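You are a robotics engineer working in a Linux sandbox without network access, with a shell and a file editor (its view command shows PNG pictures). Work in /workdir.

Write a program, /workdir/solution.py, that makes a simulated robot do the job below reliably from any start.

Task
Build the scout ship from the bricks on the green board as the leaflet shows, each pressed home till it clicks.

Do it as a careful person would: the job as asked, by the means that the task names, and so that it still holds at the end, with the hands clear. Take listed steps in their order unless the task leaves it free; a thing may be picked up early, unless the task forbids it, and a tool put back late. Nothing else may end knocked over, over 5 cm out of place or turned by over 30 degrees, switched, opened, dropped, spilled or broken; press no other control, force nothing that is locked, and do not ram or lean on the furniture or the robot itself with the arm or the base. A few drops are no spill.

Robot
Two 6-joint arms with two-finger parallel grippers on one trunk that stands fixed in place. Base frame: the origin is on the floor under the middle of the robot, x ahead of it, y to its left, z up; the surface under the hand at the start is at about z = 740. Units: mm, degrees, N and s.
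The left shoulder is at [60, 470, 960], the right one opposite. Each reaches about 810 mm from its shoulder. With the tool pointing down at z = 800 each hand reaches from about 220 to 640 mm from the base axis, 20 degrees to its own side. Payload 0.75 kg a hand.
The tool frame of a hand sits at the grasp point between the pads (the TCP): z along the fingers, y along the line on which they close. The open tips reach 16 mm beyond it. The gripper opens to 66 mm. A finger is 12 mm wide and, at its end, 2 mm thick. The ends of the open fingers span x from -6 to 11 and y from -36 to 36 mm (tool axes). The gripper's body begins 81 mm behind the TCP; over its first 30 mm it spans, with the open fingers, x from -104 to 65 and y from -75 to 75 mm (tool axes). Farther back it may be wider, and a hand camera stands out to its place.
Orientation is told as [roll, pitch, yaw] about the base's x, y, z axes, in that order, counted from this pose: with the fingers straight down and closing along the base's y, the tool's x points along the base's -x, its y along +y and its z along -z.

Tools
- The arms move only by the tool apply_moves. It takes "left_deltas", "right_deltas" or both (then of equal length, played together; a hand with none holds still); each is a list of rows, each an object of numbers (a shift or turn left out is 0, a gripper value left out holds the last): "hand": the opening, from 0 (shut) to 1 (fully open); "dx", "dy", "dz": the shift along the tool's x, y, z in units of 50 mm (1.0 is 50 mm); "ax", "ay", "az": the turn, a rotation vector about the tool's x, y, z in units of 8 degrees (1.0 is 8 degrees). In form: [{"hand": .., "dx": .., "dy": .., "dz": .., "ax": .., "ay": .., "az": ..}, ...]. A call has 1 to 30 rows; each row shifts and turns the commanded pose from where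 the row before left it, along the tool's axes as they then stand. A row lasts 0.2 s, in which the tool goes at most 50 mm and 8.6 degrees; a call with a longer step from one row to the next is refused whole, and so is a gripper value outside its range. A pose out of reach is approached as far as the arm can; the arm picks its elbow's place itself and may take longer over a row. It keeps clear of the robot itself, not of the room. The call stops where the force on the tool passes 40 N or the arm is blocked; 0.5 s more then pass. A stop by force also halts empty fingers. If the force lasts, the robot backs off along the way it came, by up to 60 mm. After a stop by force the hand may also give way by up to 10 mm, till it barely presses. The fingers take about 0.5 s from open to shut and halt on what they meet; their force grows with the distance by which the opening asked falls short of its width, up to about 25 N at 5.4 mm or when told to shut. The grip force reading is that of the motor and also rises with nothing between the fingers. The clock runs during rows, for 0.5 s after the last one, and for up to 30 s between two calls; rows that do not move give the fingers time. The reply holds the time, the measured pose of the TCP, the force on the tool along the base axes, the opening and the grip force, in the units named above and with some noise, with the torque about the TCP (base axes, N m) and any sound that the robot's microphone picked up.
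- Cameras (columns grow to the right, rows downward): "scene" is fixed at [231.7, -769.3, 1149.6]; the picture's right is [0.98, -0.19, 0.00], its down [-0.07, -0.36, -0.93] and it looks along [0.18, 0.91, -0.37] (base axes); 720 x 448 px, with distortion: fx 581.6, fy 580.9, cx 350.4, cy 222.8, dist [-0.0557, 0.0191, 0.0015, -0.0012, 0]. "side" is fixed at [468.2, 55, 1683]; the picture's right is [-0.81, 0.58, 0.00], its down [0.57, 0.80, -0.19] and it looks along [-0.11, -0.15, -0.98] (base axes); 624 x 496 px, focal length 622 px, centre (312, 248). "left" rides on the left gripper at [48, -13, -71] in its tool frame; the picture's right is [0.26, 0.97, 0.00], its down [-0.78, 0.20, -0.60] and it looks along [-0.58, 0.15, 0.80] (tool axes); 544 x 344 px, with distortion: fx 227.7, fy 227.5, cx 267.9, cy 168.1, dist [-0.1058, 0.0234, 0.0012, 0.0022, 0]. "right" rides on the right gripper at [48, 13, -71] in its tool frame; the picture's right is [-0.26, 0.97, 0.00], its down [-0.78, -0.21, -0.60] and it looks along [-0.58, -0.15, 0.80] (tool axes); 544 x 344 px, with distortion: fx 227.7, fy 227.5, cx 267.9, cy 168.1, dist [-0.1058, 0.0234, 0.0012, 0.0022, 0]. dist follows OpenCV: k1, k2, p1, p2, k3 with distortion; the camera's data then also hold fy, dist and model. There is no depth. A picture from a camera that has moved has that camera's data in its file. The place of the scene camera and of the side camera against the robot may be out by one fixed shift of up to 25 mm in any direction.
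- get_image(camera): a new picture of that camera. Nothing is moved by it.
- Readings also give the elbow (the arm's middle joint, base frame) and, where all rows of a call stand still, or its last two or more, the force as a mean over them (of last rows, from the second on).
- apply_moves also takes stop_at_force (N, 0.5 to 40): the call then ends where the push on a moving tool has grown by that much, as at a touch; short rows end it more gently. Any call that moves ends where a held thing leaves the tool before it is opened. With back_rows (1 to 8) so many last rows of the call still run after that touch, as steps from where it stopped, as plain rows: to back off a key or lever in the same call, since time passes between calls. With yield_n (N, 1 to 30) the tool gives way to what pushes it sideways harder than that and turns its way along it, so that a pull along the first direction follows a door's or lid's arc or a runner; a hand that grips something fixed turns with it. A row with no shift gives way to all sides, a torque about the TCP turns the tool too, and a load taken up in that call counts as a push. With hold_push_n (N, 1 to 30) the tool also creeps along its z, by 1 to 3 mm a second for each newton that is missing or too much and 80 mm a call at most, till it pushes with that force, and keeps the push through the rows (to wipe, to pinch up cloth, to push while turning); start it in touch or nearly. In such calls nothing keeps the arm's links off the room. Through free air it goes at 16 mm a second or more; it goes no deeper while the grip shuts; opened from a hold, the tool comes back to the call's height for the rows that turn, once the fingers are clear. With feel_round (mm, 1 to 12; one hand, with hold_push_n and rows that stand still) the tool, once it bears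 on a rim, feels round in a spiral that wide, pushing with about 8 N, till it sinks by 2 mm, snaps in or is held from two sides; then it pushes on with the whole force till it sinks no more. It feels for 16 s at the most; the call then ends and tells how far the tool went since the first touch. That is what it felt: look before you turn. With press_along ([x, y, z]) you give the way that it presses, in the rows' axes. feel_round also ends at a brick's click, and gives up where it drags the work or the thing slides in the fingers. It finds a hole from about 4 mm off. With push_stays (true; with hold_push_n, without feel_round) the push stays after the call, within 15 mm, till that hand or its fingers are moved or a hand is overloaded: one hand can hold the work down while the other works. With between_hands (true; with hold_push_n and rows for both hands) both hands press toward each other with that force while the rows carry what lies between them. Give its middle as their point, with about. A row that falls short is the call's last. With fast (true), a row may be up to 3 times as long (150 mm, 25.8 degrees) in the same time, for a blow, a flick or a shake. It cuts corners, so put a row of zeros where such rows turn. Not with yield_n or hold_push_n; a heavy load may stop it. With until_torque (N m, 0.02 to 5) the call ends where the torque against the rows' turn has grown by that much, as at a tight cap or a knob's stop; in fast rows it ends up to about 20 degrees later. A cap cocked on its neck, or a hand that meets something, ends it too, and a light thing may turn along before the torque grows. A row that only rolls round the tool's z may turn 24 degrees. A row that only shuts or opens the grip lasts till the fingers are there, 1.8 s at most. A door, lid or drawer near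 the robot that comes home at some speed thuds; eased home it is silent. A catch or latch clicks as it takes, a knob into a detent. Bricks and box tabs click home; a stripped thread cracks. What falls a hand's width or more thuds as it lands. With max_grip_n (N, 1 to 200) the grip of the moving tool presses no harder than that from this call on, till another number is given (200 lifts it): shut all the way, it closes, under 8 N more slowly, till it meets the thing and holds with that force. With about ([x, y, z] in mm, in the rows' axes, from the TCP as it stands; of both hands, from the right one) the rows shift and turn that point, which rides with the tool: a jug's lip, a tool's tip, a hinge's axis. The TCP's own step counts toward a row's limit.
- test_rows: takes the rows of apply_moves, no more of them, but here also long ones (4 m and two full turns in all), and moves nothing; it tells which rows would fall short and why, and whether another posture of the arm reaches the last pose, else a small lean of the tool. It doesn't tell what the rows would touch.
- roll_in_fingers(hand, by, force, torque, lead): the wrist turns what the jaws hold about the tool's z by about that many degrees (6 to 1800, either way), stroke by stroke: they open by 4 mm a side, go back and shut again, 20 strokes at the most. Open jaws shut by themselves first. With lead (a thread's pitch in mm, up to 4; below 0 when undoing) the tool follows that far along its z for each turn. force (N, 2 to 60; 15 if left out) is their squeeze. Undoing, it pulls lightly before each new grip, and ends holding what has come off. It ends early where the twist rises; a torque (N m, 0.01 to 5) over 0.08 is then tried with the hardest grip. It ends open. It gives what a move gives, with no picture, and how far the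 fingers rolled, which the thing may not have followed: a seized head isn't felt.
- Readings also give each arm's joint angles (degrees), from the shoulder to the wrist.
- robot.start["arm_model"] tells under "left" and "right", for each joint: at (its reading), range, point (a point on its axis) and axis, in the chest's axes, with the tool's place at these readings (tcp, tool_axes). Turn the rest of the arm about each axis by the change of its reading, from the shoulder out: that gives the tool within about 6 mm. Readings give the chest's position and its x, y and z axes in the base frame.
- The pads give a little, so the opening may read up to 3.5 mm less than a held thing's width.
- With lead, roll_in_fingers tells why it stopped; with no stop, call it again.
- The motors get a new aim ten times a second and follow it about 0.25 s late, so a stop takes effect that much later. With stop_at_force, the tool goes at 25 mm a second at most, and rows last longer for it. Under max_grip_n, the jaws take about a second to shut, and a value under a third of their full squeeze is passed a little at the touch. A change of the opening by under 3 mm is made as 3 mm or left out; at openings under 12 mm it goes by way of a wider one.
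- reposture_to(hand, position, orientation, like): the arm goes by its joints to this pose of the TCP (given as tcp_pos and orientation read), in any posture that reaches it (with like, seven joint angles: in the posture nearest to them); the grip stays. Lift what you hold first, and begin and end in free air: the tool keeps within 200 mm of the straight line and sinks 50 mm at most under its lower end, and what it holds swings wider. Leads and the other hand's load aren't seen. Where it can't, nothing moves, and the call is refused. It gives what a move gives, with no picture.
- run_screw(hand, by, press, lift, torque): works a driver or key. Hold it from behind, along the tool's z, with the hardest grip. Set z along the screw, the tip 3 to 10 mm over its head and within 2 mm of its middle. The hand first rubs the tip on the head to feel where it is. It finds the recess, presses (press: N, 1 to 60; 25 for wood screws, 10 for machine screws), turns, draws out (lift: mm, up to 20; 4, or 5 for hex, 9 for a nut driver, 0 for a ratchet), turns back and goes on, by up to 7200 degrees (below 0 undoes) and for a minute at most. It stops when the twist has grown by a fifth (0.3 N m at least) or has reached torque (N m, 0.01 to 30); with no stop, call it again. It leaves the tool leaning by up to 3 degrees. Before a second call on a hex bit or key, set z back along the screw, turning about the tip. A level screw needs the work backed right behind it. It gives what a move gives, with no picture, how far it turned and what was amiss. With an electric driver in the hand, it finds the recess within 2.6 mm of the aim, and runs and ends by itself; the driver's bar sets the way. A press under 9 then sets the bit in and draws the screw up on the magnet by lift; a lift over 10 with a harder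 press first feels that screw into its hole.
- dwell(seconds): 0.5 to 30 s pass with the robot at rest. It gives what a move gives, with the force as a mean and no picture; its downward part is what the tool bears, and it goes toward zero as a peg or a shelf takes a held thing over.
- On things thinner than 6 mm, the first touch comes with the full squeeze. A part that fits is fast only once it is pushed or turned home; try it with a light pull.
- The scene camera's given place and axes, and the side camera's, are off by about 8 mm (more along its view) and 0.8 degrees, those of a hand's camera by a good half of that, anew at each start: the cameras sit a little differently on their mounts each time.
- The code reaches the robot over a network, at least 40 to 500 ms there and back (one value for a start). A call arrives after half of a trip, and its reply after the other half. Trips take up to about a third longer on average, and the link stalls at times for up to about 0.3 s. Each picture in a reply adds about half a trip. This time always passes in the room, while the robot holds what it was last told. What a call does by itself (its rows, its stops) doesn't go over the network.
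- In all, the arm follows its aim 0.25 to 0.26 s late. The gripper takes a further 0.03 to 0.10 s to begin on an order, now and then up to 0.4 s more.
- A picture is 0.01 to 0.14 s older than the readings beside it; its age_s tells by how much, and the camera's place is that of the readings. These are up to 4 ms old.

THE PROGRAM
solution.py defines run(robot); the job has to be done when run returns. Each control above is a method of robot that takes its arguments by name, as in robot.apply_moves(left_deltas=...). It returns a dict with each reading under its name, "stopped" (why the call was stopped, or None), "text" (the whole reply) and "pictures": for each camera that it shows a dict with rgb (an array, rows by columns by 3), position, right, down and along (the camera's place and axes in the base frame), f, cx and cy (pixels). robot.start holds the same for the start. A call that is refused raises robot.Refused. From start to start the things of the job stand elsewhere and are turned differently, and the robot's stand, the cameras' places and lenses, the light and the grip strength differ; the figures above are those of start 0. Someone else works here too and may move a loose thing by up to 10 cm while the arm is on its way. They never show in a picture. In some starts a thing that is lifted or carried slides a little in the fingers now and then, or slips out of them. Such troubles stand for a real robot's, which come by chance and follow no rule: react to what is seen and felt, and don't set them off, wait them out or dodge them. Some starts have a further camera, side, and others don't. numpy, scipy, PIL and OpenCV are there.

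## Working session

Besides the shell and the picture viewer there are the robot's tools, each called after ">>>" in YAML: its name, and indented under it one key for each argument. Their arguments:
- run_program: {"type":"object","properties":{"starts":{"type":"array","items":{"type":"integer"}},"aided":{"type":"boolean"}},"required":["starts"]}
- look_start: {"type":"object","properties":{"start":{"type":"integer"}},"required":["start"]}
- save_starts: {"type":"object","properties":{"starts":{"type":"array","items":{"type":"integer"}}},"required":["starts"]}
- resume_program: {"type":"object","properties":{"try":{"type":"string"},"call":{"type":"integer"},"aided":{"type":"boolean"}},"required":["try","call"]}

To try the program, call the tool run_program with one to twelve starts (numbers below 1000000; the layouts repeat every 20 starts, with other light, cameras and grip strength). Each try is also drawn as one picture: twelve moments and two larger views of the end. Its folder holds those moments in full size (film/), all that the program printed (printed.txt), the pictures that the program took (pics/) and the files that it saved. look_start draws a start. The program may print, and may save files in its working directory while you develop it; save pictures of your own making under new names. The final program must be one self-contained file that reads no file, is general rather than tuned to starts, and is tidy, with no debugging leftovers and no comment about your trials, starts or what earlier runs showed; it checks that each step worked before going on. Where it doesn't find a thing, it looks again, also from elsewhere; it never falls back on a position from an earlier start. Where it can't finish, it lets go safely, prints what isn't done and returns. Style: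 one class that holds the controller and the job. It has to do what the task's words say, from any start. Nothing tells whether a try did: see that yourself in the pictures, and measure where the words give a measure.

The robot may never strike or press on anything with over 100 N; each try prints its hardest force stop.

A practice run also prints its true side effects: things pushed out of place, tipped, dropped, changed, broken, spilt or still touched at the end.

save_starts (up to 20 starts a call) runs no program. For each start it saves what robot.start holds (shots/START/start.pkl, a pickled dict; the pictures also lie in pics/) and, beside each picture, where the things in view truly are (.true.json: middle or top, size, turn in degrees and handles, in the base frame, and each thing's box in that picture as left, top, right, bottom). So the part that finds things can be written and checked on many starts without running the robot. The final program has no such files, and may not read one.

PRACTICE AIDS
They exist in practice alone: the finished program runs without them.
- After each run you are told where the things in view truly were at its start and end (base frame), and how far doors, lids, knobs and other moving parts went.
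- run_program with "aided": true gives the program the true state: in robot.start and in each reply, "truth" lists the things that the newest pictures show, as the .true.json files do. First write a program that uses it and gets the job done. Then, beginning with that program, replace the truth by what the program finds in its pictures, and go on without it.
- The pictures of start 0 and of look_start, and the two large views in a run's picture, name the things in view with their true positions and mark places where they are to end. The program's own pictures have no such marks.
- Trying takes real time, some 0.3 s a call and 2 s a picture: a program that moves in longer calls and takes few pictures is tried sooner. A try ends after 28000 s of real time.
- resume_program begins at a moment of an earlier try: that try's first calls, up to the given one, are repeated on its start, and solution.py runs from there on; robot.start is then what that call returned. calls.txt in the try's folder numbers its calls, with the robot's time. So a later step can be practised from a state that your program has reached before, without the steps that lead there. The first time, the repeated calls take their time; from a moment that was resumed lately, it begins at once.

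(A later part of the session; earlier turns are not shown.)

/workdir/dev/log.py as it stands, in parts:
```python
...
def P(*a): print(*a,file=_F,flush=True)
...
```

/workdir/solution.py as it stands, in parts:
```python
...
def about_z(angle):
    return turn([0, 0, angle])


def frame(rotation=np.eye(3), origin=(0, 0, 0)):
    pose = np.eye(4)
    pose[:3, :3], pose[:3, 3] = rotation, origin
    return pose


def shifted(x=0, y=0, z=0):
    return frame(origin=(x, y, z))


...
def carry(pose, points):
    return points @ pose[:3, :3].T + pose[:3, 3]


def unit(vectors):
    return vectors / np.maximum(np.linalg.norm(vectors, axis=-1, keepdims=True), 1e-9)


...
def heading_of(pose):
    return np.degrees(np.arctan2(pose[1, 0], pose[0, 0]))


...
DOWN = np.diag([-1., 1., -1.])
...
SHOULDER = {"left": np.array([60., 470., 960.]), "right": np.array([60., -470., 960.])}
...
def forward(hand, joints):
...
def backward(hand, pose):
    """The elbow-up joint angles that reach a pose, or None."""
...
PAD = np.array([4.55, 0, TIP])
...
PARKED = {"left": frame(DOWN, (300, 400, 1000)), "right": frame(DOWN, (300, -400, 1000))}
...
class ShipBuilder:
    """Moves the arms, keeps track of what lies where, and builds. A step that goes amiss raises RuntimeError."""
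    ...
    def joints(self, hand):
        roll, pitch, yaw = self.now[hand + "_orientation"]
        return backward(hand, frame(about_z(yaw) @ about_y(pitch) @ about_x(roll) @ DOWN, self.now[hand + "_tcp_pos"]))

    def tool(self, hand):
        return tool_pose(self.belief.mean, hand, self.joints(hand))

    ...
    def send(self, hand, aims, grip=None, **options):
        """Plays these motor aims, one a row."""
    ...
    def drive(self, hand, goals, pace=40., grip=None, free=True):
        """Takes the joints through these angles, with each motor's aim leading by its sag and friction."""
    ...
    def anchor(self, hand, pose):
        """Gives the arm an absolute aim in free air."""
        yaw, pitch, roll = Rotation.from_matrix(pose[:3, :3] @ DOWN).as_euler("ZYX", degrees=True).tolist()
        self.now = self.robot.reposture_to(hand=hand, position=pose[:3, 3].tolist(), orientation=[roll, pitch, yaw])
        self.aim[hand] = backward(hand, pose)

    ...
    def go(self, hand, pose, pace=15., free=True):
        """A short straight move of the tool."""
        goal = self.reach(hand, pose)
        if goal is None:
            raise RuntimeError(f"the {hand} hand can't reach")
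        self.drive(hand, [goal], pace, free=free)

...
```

View /workdir/view/b.png

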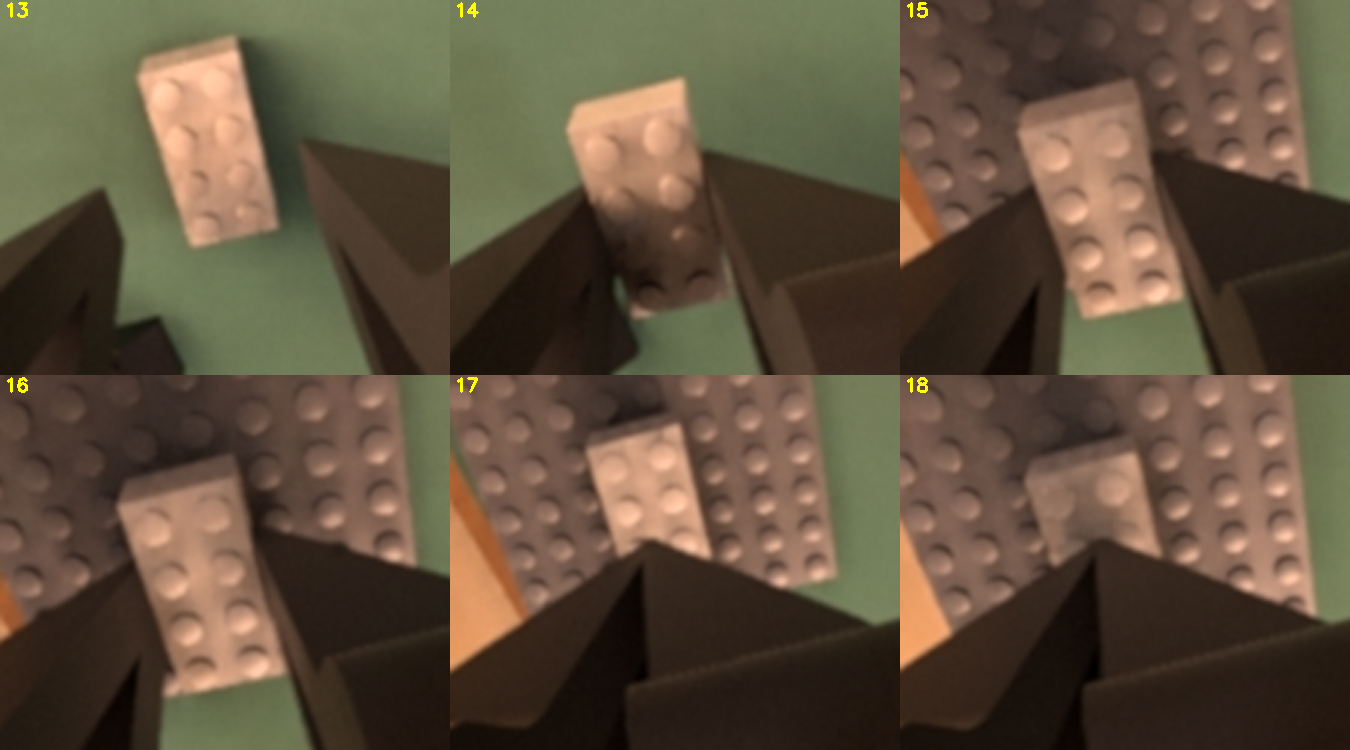

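View /workdir/view/a.png

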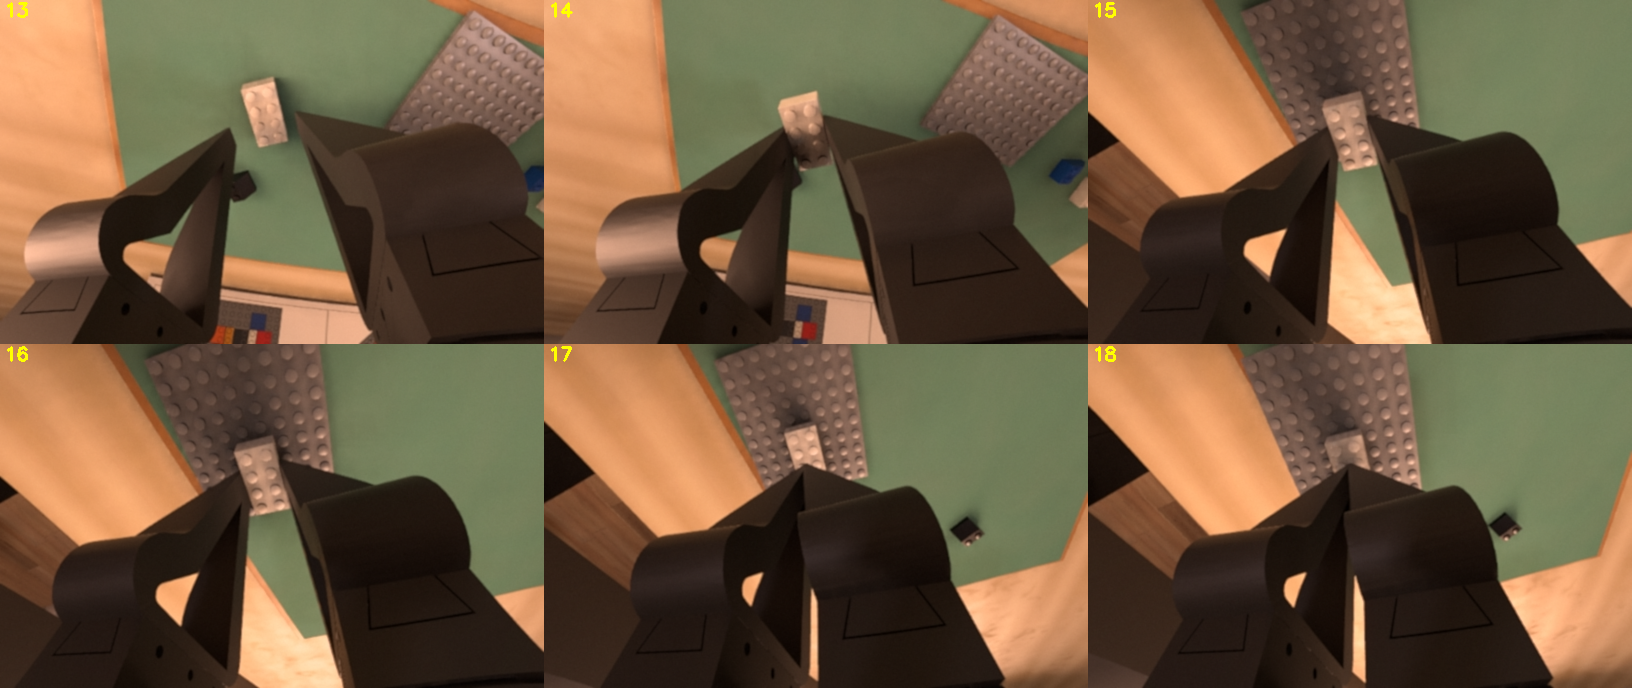

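```bash
cd /workdir; cat > dev/x2.py <<'EOF'
def levers(s,h):
    q=s.joints(h)
    T=[forward(h,q+.01*e) for e in np.vstack([np.zeros(6),np.eye(6)])]
    return np.array([np.r_[carry(t,PAD),heading_of(t)]-np.r_[carry(T[0],PAD),heading_of(T[0])] for t in T[1:]]).T/.01
def exp(s):
    rng=np.random.default_rng(0)
    for h,pos in(('right',(360,-110,830)),('right',(450,-60,830)),('left',(400,230,830))):
        s.anchor(h,forward(h,s.joints(h)))
        T0=frame(about_z(30)@DOWN,pos)
        s.drive(h,[backward(h,shifted(z=30)@T0)])
        for mode in('wrist','base+pitch'):
          for k in range(5):
            s.go(h,shifted(*rng.uniform(-3,3,2),20)@T0,10); s.go(h,shifted(z=8)@T0,5); s.go(h,T0,3)
            tgt=carry(T0,PAD)+np.r_[rng.uniform(-1,1,2),0]
            row=[]
            for i in range(3):
                m=tgt-carry(s.tool(h),PAD); row.append(m.copy())
                J=levers(s,h); js=[3,4] if mode=='wrist' else [0,4]
                d=np.zeros(6); d[js]=np.linalg.solve(J[:2][:,js],m[:2]); q=s.joints(h)
                s.drive(h,[q+d],free=False)
                P('     want',d,'got',s.joints(h)-q,'lag',s.joints(h)-s.aim[h])
            m=tgt-carry(s.tool(h),PAD); row.append(m.copy())
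            J=levers(s,h); js=[1,4]; out=unit((tgt-SHOULDER[h])*[1,1,0]); A=np.array([out@J[:3],J[2]])[:,js]
            d=np.zeros(6); d[js]=np.linalg.solve(A,[0,-3]); q=s.joints(h); s.drive(h,[q+d],free=False)
            P('     want',d,'got',s.joints(h)-q,'lag',s.joints(h)-s.aim[h])
            P(h,mode,*row,'down',tgt-carry(s.tool(h),PAD))
        s.drive(h,[backward(h,PARKED[h])])
EOF
cat src/*.py dev/log.py dev/x2.py > solution.py
```

```text
(no output)
```

>>> run_program:
  starts: [0]

```text
start 0: the program crashed; ended at 0 s after 0 calls; force stops 0; side effects: none; picture: runs/016_start0/film.png
truly, at the start (base frame, mm): grey base plate middle [361.0, -111.0, 750.0], turned 82.0 degrees; white two-by-four brick middle [393.0, -221.0, 754.0], turned 28.0 degrees; yellow two-by-two brick middle [310.0, 10.0, 748.0], turned 104.0 degrees; orange two-by-two sloped brick middle [352.0, -30.0, 754.0], turned -169.0 degrees; blue two-by-two sloped brick middle [415.0, 157.0, 746.0], turned 103.0 degrees; blue two-by-two sloped brick middle [389.0, -29.0, 754.0], turned 103.0 degrees; white two-by-three brick middle [400.0, 8.0, 754.0], turned -159.0 degrees; black two-by-two sloped brick middle [445.0, -225.0, 754.0], turned 122.0 degrees; red two-by-two sloped brick middle [467.0, -61.0, 754.0], turned 83.0 degrees; purple two-by-two brick middle [356.0, 41.0, 754.0], turned -86.0 degrees; building board middle [430.0, -110.0, 744.0], turned -90.0 degrees; scout ship leaflet middle [708.0, -94.0, 873.0], turned -92.0 degrees
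truly, at the end (base frame, mm): grey base plate middle [361.0, -111.0, 750.0], turned 82.0 degrees; white two-by-four brick middle [393.0, -221.0, 754.0], turned 28.0 degrees; yellow two-by-two brick middle [310.0, 10.0, 748.0], turned 104.0 degrees; orange two-by-two sloped brick middle [352.0, -30.0, 754.0], turned -169.0 degrees; blue two-by-two sloped brick middle [415.0, 157.0, 746.0], turned 103.0 degrees; blue two-by-two sloped brick middle [389.0, -29.0, 754.0], turned 103.0 degrees; white two-by-three brick middle [400.0, 8.0, 754.0], turned -159.0 degrees; black two-by-two sloped brick middle [445.0, -225.0, 754.0], turned 122.0 degrees; red two-by-two sloped brick middle [467.0, -61.0, 754.0], turned 83.0 degrees; purple two-by-two brick middle [356.0, 41.0, 754.0], turned -86.0 degrees; building board middle [430.0, -110.0, 744.0], turned -90.0 degrees; scout ship leaflet middle [708.0, -94.0, 873.0], turned -92.0 degrees
Traceback (most recent call last):
  File "solution.py", line 1240, in run
    ShipBuilder(robot).build()
    ^^^^^^^^^^^^^^^^^^^^^^^^
AttributeError: 'ShipBuilder' object has no attribute 'build'. Did you mean: 'built'?
```

```bash
cd /workdir; wc -l solution.py runs/016_start0/solution.py; grep -n "^def run\|^def exp" solution.py
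```

```text
  1292 solution.py
  1292 runs/016_start0/solution.py
  2584 total
1239:def run(robot):
1270:def exp(s):
```

```bash
cd /workdir; head -5 dev/x1.py; cat > dev/xrun.py <<'EOF'
def run(robot):
    s=ShipBuilder(robot)
    try: exp(s)
    except Exception: P(traceback.format_exc()); print('EXC')
EOF
cat src/*.py dev/log.py dev/xrun.py dev/x2.py > solution.py; grep -n "^def run\|^def exp" solution.py
```

```text
def run(robot):
    s=ShipBuilder(robot)
    try: exp(s)
    except Exception: P(traceback.format_exc()); print('EXC')
def press(s,h,Fs,off,drop):
1239:def run(robot):
1266:def run(robot):
1274:def exp(s):
```

>>> run_program:
  starts: [0]

```text
start 0: the program ran to its end; ended at 222 s after 219 calls; force stops 0; side effects: none; picture: runs/017_start0/film.png
truly, at the start (base frame, mm): grey base plate middle [361.0, -111.0, 750.0], turned 82.0 degrees; white two-by-four brick middle [393.0, -221.0, 754.0], turned 28.0 degrees; yellow two-by-two brick middle [310.0, 10.0, 748.0], turned 104.0 degrees; orange two-by-two sloped brick middle [352.0, -30.0, 754.0], turned -169.0 degrees; blue two-by-two sloped brick middle [415.0, 157.0, 746.0], turned 103.0 degrees; blue two-by-two sloped brick middle [389.0, -29.0, 754.0], turned 103.0 degrees; white two-by-three brick middle [400.0, 8.0, 754.0], turned -159.0 degrees; black two-by-two sloped brick middle [445.0, -225.0, 754.0], turned 122.0 degrees; red two-by-two sloped brick middle [467.0, -61.0, 754.0], turned 83.0 degrees; purple two-by-two brick middle [356.0, 41.0, 754.0], turned -86.0 degrees; building board middle [430.0, -110.0, 744.0], turned -90.0 degrees; scout ship leaflet middle [708.0, -94.0, 873.0], turned -92.0 degrees
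truly, at the end (base frame, mm): grey base plate middle [361.0, -111.0, 750.0], turned 82.0 degrees; white two-by-four brick middle [393.0, -221.0, 754.0], turned 28.0 degrees; yellow two-by-two brick middle [310.0, 10.0, 748.0], turned 104.0 degrees; orange two-by-two sloped brick middle [352.0, -30.0, 754.0], turned -169.0 degrees; blue two-by-two sloped brick middle [415.0, 157.0, 746.0], turned 103.0 degrees; blue two-by-two sloped brick middle [389.0, -29.0, 754.0], turned 103.0 degrees; white two-by-three brick middle [400.0, 8.0, 754.0], turned -159.0 degrees; black two-by-two sloped brick middle [445.0, -225.0, 754.0], turned 122.0 degrees; red two-by-two sloped brick middle [467.0, -61.0, 754.0], turned 83.0 degrees; building board middle [430.0, -110.0, 744.0], turned -90.0 degrees; purple two-by-two brick middle [356.0, 41.0, 754.0], turned -86.0 degrees
```

```bash
cd /workdir; grep -v want runs/017_start0/o.txt; grep want runs/017_start0/o.txt | head -24
```

```text
right wrist [-0.04 -1.34 -0.7 ] [1.19 1.94 1.57] [-1.22 -1.71  1.75] [ 0.32 -0.06  2.3 ] down [-1.06 -1.    4.72]
right wrist [-0.83 -0.53 -0.48] [0.97 0.77 0.28] [-0.92 -0.94  0.72] [0.79 1.19 1.38] down [1.61 1.93 5.83]
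right wrist [ 0.54 -0.51  0.5 ] [ 0.54 -0.31  0.7 ] [ 0.64 -0.21  0.9 ] [-0.08 -0.08  2.6 ] down [-1.06 -0.29  4.72]
right wrist [ 0.6  -0.56  0.49] [ 0.38 -0.33  1.09] [ 0.48 -0.23  1.29] [ 0.58 -0.23  1.49] down [ 0.16 -0.75  4.4 ]
right wrist [-1.59 -0.53 -0.69] [1.51 0.87 0.84] [-0.34 -0.3   1.79] [0.48 0.57 2.18] down [0.52 0.72 4.66]
right base+pitch [ 0.8  -0.03  0.7 ] [ 0.7  -0.03  1.1 ] [ 0.49 -0.27  0.91] [ 0.29 -0.47  0.81] down [-0.53 -0.7   3.02]
right base+pitch [ 0.25  0.03 -0.78] [0.55 0.38 0.41] [0.55 0.48 0.61] [0.65 0.58 0.81] down [0.24 0.24 3.52]
right base+pitch [-0.01 -0.75 -0.7 ] [1.28 1.12 1.47] [0.86 1.21 1.78] [0.88 1.72 2.97] down [-0.84 -0.11  4.82]
right base+pitch [-0.06 -0.67  0.4 ] [0.73 0.71 0.77] [-0.11  0.36  1.18] [-0.11  0.26  1.28] down [-0.77 -0.6   3.21]
right base+pitch [ 0.25 -0.21  0.01] [0.36 0.33 0.6 ] [0.36 0.43 0.7 ] [0.28 0.65 1.59] down [-0.05  0.29  4.41]
right wrist [-0.12 -0.02  1.8 ] [0.01 0.1  1.99] [0.11 0.2  2.29] [0.39 0.12 2.59] down [-0.54 -0.53  5.21]
right wrist [-1.35 -0.25  0.62] [2.12 1.94 4.42] [0.41 0.11 7.57] [0.41 0.21 7.47] down [ 0.75  1.1  12.74]
right wrist [1.39 0.67 1.26] [-0.13  1.04  1.97] [-0.34 -0.36  3.18] [1.76 0.18 3.25] down [1.93 1.19 7.82]
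right wrist [-1.34 -1.28 -1.16] [ 0.05 -0.07  0.1 ] [0.14 0.06 0.3 ] [-0.27  0.02  1.61] down [-0.27 -0.18  3.41]
right wrist [-0.92 -1.68 -1.57] [1.98 2.74 2.83] [-0.67 -0.79  3.41] [1.66 0.52 3.26] down [1.68 0.53 6.15]
right base+pitch [-2.07 -0.85 -0.18] [1.93 1.45 2.63] [ 0.32 -0.39  2.58] [-0.11 -0.6   2.69] down [-0.99 -1.59  4.82]
right base+pitch [-1.07  0.28 -0.87] [1.13 2.3  3.45] [-0.19 -0.33  3.2 ] [2.61 2.08 3.92] down [ 4.92  4.32 12.62]
right base+pitch [-0.1  -0.51  0.32] [0.94 0.68 2.  ] [-0.67 -1.26  2.95] [0.92 0.46 4.61] down [1.38 0.72 7.48]
right base+pitch [-0.   -0.15  0.5 ] [-0.   -0.05  0.9 ] [ 0.1  -0.26  1.4 ] [1.18 1.83 3.47] down [-0.82  0.44  5.61]
right base+pitch [0.28 0.5  0.61] [-0.12  0.04  0.92] [-0.12  0.14  1.12] [-0.02  0.04  1.12] down [-0.57 -0.19  2.23]
left wrist [ 1.32  0.27 -0.32] [ 0.2  -0.03  0.82] [0.4  0.07 1.02] [0.83 0.06 2.01] down [0.33 0.36 4.81]
left wrist [-0.13  0.74  0.39] [ 1.53 -2.12  1.5 ] [-0.75  0.47  1.72] [ 0.66 -0.59  2.1 ] down [ 1.42 -0.95  4.89]
left wrist [0.9  0.06 0.4 ] [ 1.31 -0.16  1.2 ] [-0.61  0.03  1.33] [ 0.77 -1.01  2.02] down [ 1.33 -1.05  5.61]
left wrist [1.08 1.78 0.6 ] [0.43 0.9  0.62] [0.43 0.9  0.62] [0.33 0.9  0.62] down [-0.03  0.17  3.93]
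left wrist [0.35 0.99 0.9 ] [ 1.33 -1.09  2.41] [ 1.11 -0.17  2.21] [ 0.46 -0.38  2.32] down [ 0.78 -0.62  5.42]
left base+pitch [0.53 1.96 0.59] [ 0.91 -1.62  1.88] [ 0.08 -0.67  2.51] [ 0.39 -0.38  2.71] down [ 0.63 -0.19  5.1 ]
left base+pitch [-0.04  0.81 -0.2 ] [0.82 0.36 1.39] [ 0.88 -0.54  2.18] [ 0.78 -0.54  2.28] down [ 0.26 -0.65  5.08]
left base+pitch [ 0.08 -0.34  0.4 ] [0.38 0.07 0.6 ] [ 0.59 -0.05  0.9 ] [ 0.79 -0.15  1.1 ] down [ 1.63 -0.56  5.69]
left base+pitch [0.76 0.17 0.61] [ 1.43 -0.59  3.  ] [ 0.71 -0.57  3.6 ] [ 0.49 -0.48  3.61] down [ 0.04 -0.82  8.5 ]
left base+pitch [-0.01 -1.17  0.4 ] [ 0.43 -1.2   1.99] [ 1.23 -0.4   1.89] [-0.05 -0.73  2.12] down [ 0.46 -1.79  8.1 ]
     want [ 0.    0.    0.   -0.25  0.28  0.  ] got [-0.03  0.    0.51 -0.28 -0.   -0.19] lag [-0.07  0.35  0.27  0.12 -0.22  0.07]
     want [ 0.   0.   0.   0.1 -0.6  0. ] got [ 0.06 -0.    0.02 -0.   -1.19 -0.04] lag [-0.01  0.35  0.29 -0.25 -0.04  0.03]
     want [ 0.    0.    0.   -0.04  0.56  0.  ] got [-0.01  0.14 -0.12  0.06  0.71 -0.04] lag [-0.02  0.48  0.17  0.25  0.21 -0.01]
     want [ 0.    0.37  0.    0.   -0.25  0.  ] got [-0.01  0.33 -0.06 -0.12 -0.55 -0.04] lag [-0.03  0.36  0.12  0.13  0.26 -0.05]
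     want [0.   0.   0.   0.09 0.25 0.  ] got [ 0.03  0.04  0.11  0.09  0.36 -0.12] lag [ 0.14  0.18  0.69 -0.18 -0.25  0.33]
     want [ 0.    0.    0.   -0.08 -0.32  0.  ] got [-0.05  0.12 -0.13  0.02 -0.53 -0.06] lag [ 0.09  0.3   0.55  0.22 -0.06  0.27]
     want [0.   0.   0.   0.03 0.35 0.  ] got [-0.02  0.01  0.14  0.02  0.49 -0.13] lag [ 0.07  0.31  0.69 -0.18 -0.22  0.14]
     want [ 0.    0.37  0.    0.   -0.25  0.  ] got [ 0.01  0.66 -0.2   0.02  0.17 -0.  ] lag [ 0.08  0.44  0.49 -0.16  0.56  0.14]
     want [ 0.    0.    0.   -0.23  0.01  0.  ] got [-0.02 -0.01  0.05  0.   -0.05 -0.02] lag [ 0.03  0.39  0.05  0.35  0.32 -0.02]
     want [ 0.    0.    0.   -0.19 -0.03  0.  ] got [ 0.   -0.    0.05  0.   -0.05  0.  ] lag [ 0.03  0.38  0.1   0.31  0.3  -0.02]
     want [ 0.    0.    0.   -0.19 -0.07  0.  ] got [-0.03  0.25 -0.07 -0.11 -0.14 -0.08] lag [-0.    0.63  0.03  0.2   0.38 -0.1 ]
     want [ 0.    0.37  0.    0.   -0.25  0.  ] got [ 0.02  0.19  0.13 -0.23 -0.56  0.14] lag [ 0.01  0.21  0.15 -0.03  0.14  0.04]
     want [ 0.    0.    0.   -0.25  0.01  0.  ] got [ 0.01  0.07 -0.   -0.11 -0.04  0.06] lag [-0.19  0.35  0.12  0.25  0.07 -0.16]
     want [ 0.    0.    0.   -0.16  0.    0.  ] got [ 0.   -0.    0.05  0.   -0.05  0.  ] lag [-0.19  0.35  0.17  0.26  0.02 -0.16]
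     want [ 0.    0.    0.   -0.16 -0.04  0.  ] got [ 0.01  0.01  0.03  0.   -0.04  0.01] lag [-0.18  0.36  0.19  0.27  0.12 -0.15]
     want [ 0.    0.37  0.    0.   -0.25  0.  ] got [ 0.02  0.34  0.03 -0.04 -0.46  0.04] lag [-0.16  0.21  0.22  0.23 -0.09 -0.11]
     want [0.   0.   0.   0.26 0.38 0.  ] got [ 0.05  0.12  0.14  0.31  0.49 -0.  ] lag [-0.2   0.41  0.21 -0.1  -0.19 -0.11]
     want [ 0.    0.    0.   -0.18 -0.44  0.  ] got [ 0.05  0.1   0.01 -0.34 -0.64  0.33] lag [-0.15  0.51  0.23 -0.01 -0.    0.22]
     want [0.   0.   0.   0.02 0.12 0.  ] got [-0.02 -0.04  0.16  0.08  0.07 -0.56] lag [-0.16  0.47  0.38  0.04 -0.34 -0.34]
     want [ 0.    0.37  0.    0.   -0.25  0.  ] got [ 0.    0.36 -0.1  -0.03 -0.04  0.02] lag [-0.16  0.29  0.28  0.01  0.42 -0.32]
     want [-0.08  0.    0.    0.   -0.13  0.  ] got [-0.01  0.05 -0.   -0.   -0.05 -0.01] lag [ 0.26  0.39  0.8  -0.37  0.17  0.1 ]
     want [-0.07  0.    0.    0.   -0.11  0.  ] got [-0.03 -0.05  0.04  0.07 -0.12 -0.06] lag [ 0.23  0.34  0.84 -0.3   0.08  0.04]
     want [-0.07  0.    0.    0.   -0.03  0.  ] got [-0.    0.04 -0.09  0.    0.05 -0.  ] lag [ 0.26  0.38  0.75 -0.3   0.16  0.04]
     want [ 0.    0.37  0.    0.   -0.25  0.  ] got [-0.04  0.27 -0.01 -0.04 -0.36  0.18] lag [ 0.21  0.18  0.75 -0.34 -0.02  0.21]
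```

```bash
cd /workdir; cat > dev/x2.py <<'EOF'
def exp(s):
    h='right'
    s.anchor(h,forward(h,s.joints(h)))
    T0=frame(about_z(30)@DOWN,(400,-110,830))
    s.drive(h,[backward(h,shifted(z=30)@T0)]); s.drive(h,[backward(h,T0)],5)
    for j,amp in((4,1.),(4,.3),(0,.5),(5,1.),(5,0.)):
      for n in(1,3,10,25):
        G=[];L=[]
        for k in range(8):
            d=np.eye(6)[j]*amp*(-1)**k; q=s.joints(h); a=s.aim[h]
            s.send(h,[a+d*(i+1)/n for i in range(n)]); G.append((s.joints(h)-q)*(-1)**k); L.append(s.joints(h)-s.aim[h])
        G=np.array(G)[1:]; P(j,amp,n,'mean',G.mean(0),'sd',G.std(0),'lag',np.mean(L,0),np.std(L,0))
EOF
cat src/*.py dev/log.py dev/xrun.py dev/x2.py > solution.py
```

```text
(no output)
```

>>> run_program:
  starts: [0]

```text
start 0: the program ran to its end; ended at 412 s after 163 calls; force stops 0; side effects: none; picture: runs/018_start0/film.png
truly, at the start (base frame, mm): grey base plate middle [361.0, -111.0, 750.0], turned 82.0 degrees; white two-by-four brick middle [393.0, -221.0, 754.0], turned 28.0 degrees; yellow two-by-two brick middle [310.0, 10.0, 748.0], turned 104.0 degrees; orange two-by-two sloped brick middle [352.0, -30.0, 754.0], turned -169.0 degrees; blue two-by-two sloped brick middle [415.0, 157.0, 746.0], turned 103.0 degrees; blue two-by-two sloped brick middle [389.0, -29.0, 754.0], turned 103.0 degrees; white two-by-three brick middle [400.0, 8.0, 754.0], turned -159.0 degrees; black two-by-two sloped brick middle [445.0, -225.0, 754.0], turned 122.0 degrees; red two-by-two sloped brick middle [467.0, -61.0, 754.0], turned 83.0 degrees; purple two-by-two brick middle [356.0, 41.0, 754.0], turned -86.0 degrees; building board middle [430.0, -110.0, 744.0], turned -90.0 degrees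; scout ship leaflet middle [708.0, -94.0, 873.0], turned -92.0 degrees
truly, at the end (base frame, mm): grey base plate middle [361.0, -111.0, 750.0], turned 82.0 degrees; white two-by-four brick middle [393.0, -221.0, 754.0], turned 28.0 degrees; yellow two-by-two brick middle [310.0, 10.0, 748.0], turned 104.0 degrees; orange two-by-two sloped brick middle [352.0, -30.0, 754.0], turned -169.0 degrees; blue two-by-two sloped brick middle [415.0, 157.0, 746.0], turned 103.0 degrees; blue two-by-two sloped brick middle [389.0, -29.0, 754.0], turned 103.0 degrees; white two-by-three brick middle [400.0, 8.0, 754.0], turned -159.0 degrees; black two-by-two sloped brick middle [445.0, -225.0, 754.0], turned 122.0 degrees; red two-by-two sloped brick middle [467.0, -61.0, 754.0], turned 83.0 degrees; building board middle [430.0, -110.0, 744.0], turned -90.0 degrees; purple two-by-two brick middle [356.0, 41.0, 754.0], turned -86.0 degrees; scout ship leaflet middle [708.0, -94.0, 873.0], turned -92.0 degrees
```

```bash
cd /workdir; cat runs/018_start0/o.txt
```

```text
4 1.0 1 mean [ 0.02 -0.03  0.   -0.01  0.57  0.  ] sd [0.03 0.07 0.09 0.04 0.13 0.08] lag [ 0.15  0.63  0.14 -0.07 -0.02  0.17] [0.05 0.1  0.08 0.03 0.23 0.15]
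4 1.0 3 mean [ 0.    0.01  0.05  0.04  0.46 -0.04] sd [0.02 0.03 0.09 0.07 0.2  0.15] lag [ 0.08  0.74  0.42 -0.    0.01 -0.03] [0.02 0.02 0.09 0.05 0.32 0.14]
4 1.0 10 mean [-0.02  0.01  0.06 -0.03  0.86 -0.03] sd [0.02 0.03 0.11 0.11 0.39 0.08] lag [ 0.04  0.82  0.4  -0.04 -0.04  0.09] [0.01 0.02 0.11 0.07 0.27 0.1 ]
4 1.0 25 mean [ 0.01 -0.02 -0.09 -0.09  1.11  0.08] sd [0.02 0.03 0.14 0.1  0.18 0.07] lag [ 0.05  0.94  0.27 -0.04  0.06  0.17] [0.02 0.04 0.11 0.08 0.18 0.1 ]
4 0.3 1 mean [ 0.    0.   -0.01  0.   -0.04 -0.01] sd [0.01 0.01 0.03 0.02 0.09 0.04] lag [ 0.05  1.    0.46 -0.05 -0.08  0.14] [0.01 0.01 0.02 0.02 0.23 0.04]
4 0.3 3 mean [-0.  0.  0.  0. -0. -0.] sd [0.01 0.01 0.02 0.   0.01 0.01] lag [ 0.05  1.02  0.34 -0.06  0.11  0.23] [0.01 0.01 0.03 0.   0.16 0.01]
4 0.3 10 mean [ 0.01  0.01 -0.03 -0.05  0.03  0.03] sd [0.02 0.01 0.02 0.05 0.01 0.04] lag [0.01 1.03 0.21 0.02 0.21 0.16] [0.01 0.01 0.02 0.05 0.14 0.03]
4 0.3 25 mean [-0.01  0.03 -0.05  0.01  0.05 -0.01] sd [0.01 0.02 0.06 0.01 0.07 0.01] lag [0.   1.07 0.05 0.04 0.31 0.14] [0.01 0.03 0.07 0.01 0.15 0.01]
0 0.5 1 mean [ 0.09 -0.    0.01  0.01 -0.04  0.1 ] sd [0.1  0.03 0.06 0.02 0.08 0.11] lag [-0.02  1.12  0.24  0.04  0.16 -0.01] [0.21 0.02 0.06 0.02 0.1  0.09]
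0 0.5 3 mean [ 0.19 -0.01 -0.01 -0.    0.    0.19] sd [0.03 0.02 0.05 0.01 0.05 0.03] lag [-0.02  1.14  0.18  0.03  0.22 -0.02] [0.16 0.02 0.05 0.01 0.08 0.1 ]
0 0.5 10 mean [ 0.18  0.01 -0.03 -0.01  0.03  0.18] sd [0.05 0.01 0.03 0.04 0.03 0.05] lag [-0.08  1.12  0.1   0.11  0.26 -0.12] [0.17 0.02 0.03 0.04 0.03 0.1 ]
0 0.5 25 mean [ 0.07 -0.01 -0.01  0.    0.02  0.14] sd [0.04 0.02 0.07 0.   0.06 0.06] lag [-0.06  1.17 -0.1   0.12  0.41 -0.07] [0.22 0.03 0.07 0.   0.05 0.08]
5 1.0 1 mean [-0.    0.    0.   -0.06  0.04  0.48] sd [0.05 0.02 0.05 0.13 0.21 0.28] lag [ 0.11  1.18  0.21 -0.01  0.05 -0.04] [0.06 0.02 0.07 0.09 0.13 0.3 ]
5 1.0 3 mean [ 0.01 -0.02  0.05 -0.02 -0.05  0.5 ] sd [0.02 0.02 0.05 0.05 0.17 0.07] lag [ 0.04  1.13  0.43 -0.06  0.04  0.1 ] [0.01 0.02 0.04 0.03 0.14 0.25]
5 1.0 10 mean [ 0.01  0.01 -0.03 -0.03 -0.09  0.58] sd [0.02 0.03 0.07 0.05 0.18 0.23] lag [ 0.04  1.05  0.34 -0.03  0.09 -0.02] [0.02 0.03 0.06 0.05 0.14 0.24]
5 1.0 25 mean [-0.03 -0.   -0.01 -0.04 -0.02  0.68] sd [0.02 0.02 0.07 0.13 0.2  0.17] lag [ 0.03  1.04  0.24 -0.08  0.09  0.04] [0.02 0.01 0.07 0.07 0.16 0.2 ]
5 0.0 1 mean [ 0.   -0.01  0.01 -0.   -0.02  0.  ] sd [0.01 0.02 0.03 0.01 0.05 0.01] lag [ 0.01  1.03  0.33 -0.03  0.01  0.08] [0.01 0.02 0.05 0.02 0.08 0.02]
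5 0.0 3 mean [ 0.   -0.01  0.01  0.   -0.    0.  ] sd [0.01 0.01 0.01 0.   0.01 0.01] lag [-0.    1.06  0.21 -0.02  0.14  0.06] [0.   0.01 0.03 0.   0.02 0.  ]
5 0.0 10 mean [ 0.    0.   -0.01 -0.02  0.01  0.01] sd [0.01 0.01 0.01 0.04 0.01 0.03] lag [-0.04  1.06  0.18  0.05  0.15 -0.01] [0.02 0.01 0.01 0.05 0.02 0.05]
5 0.0 25 mean [ 0.  0. -0.  0.  0.  0.] sd [0.   0.   0.01 0.   0.01 0.  ] lag [-0.06  1.05  0.21  0.09  0.11 -0.05] [0.   0.   0.01 0.   0.01 0.  ]
```

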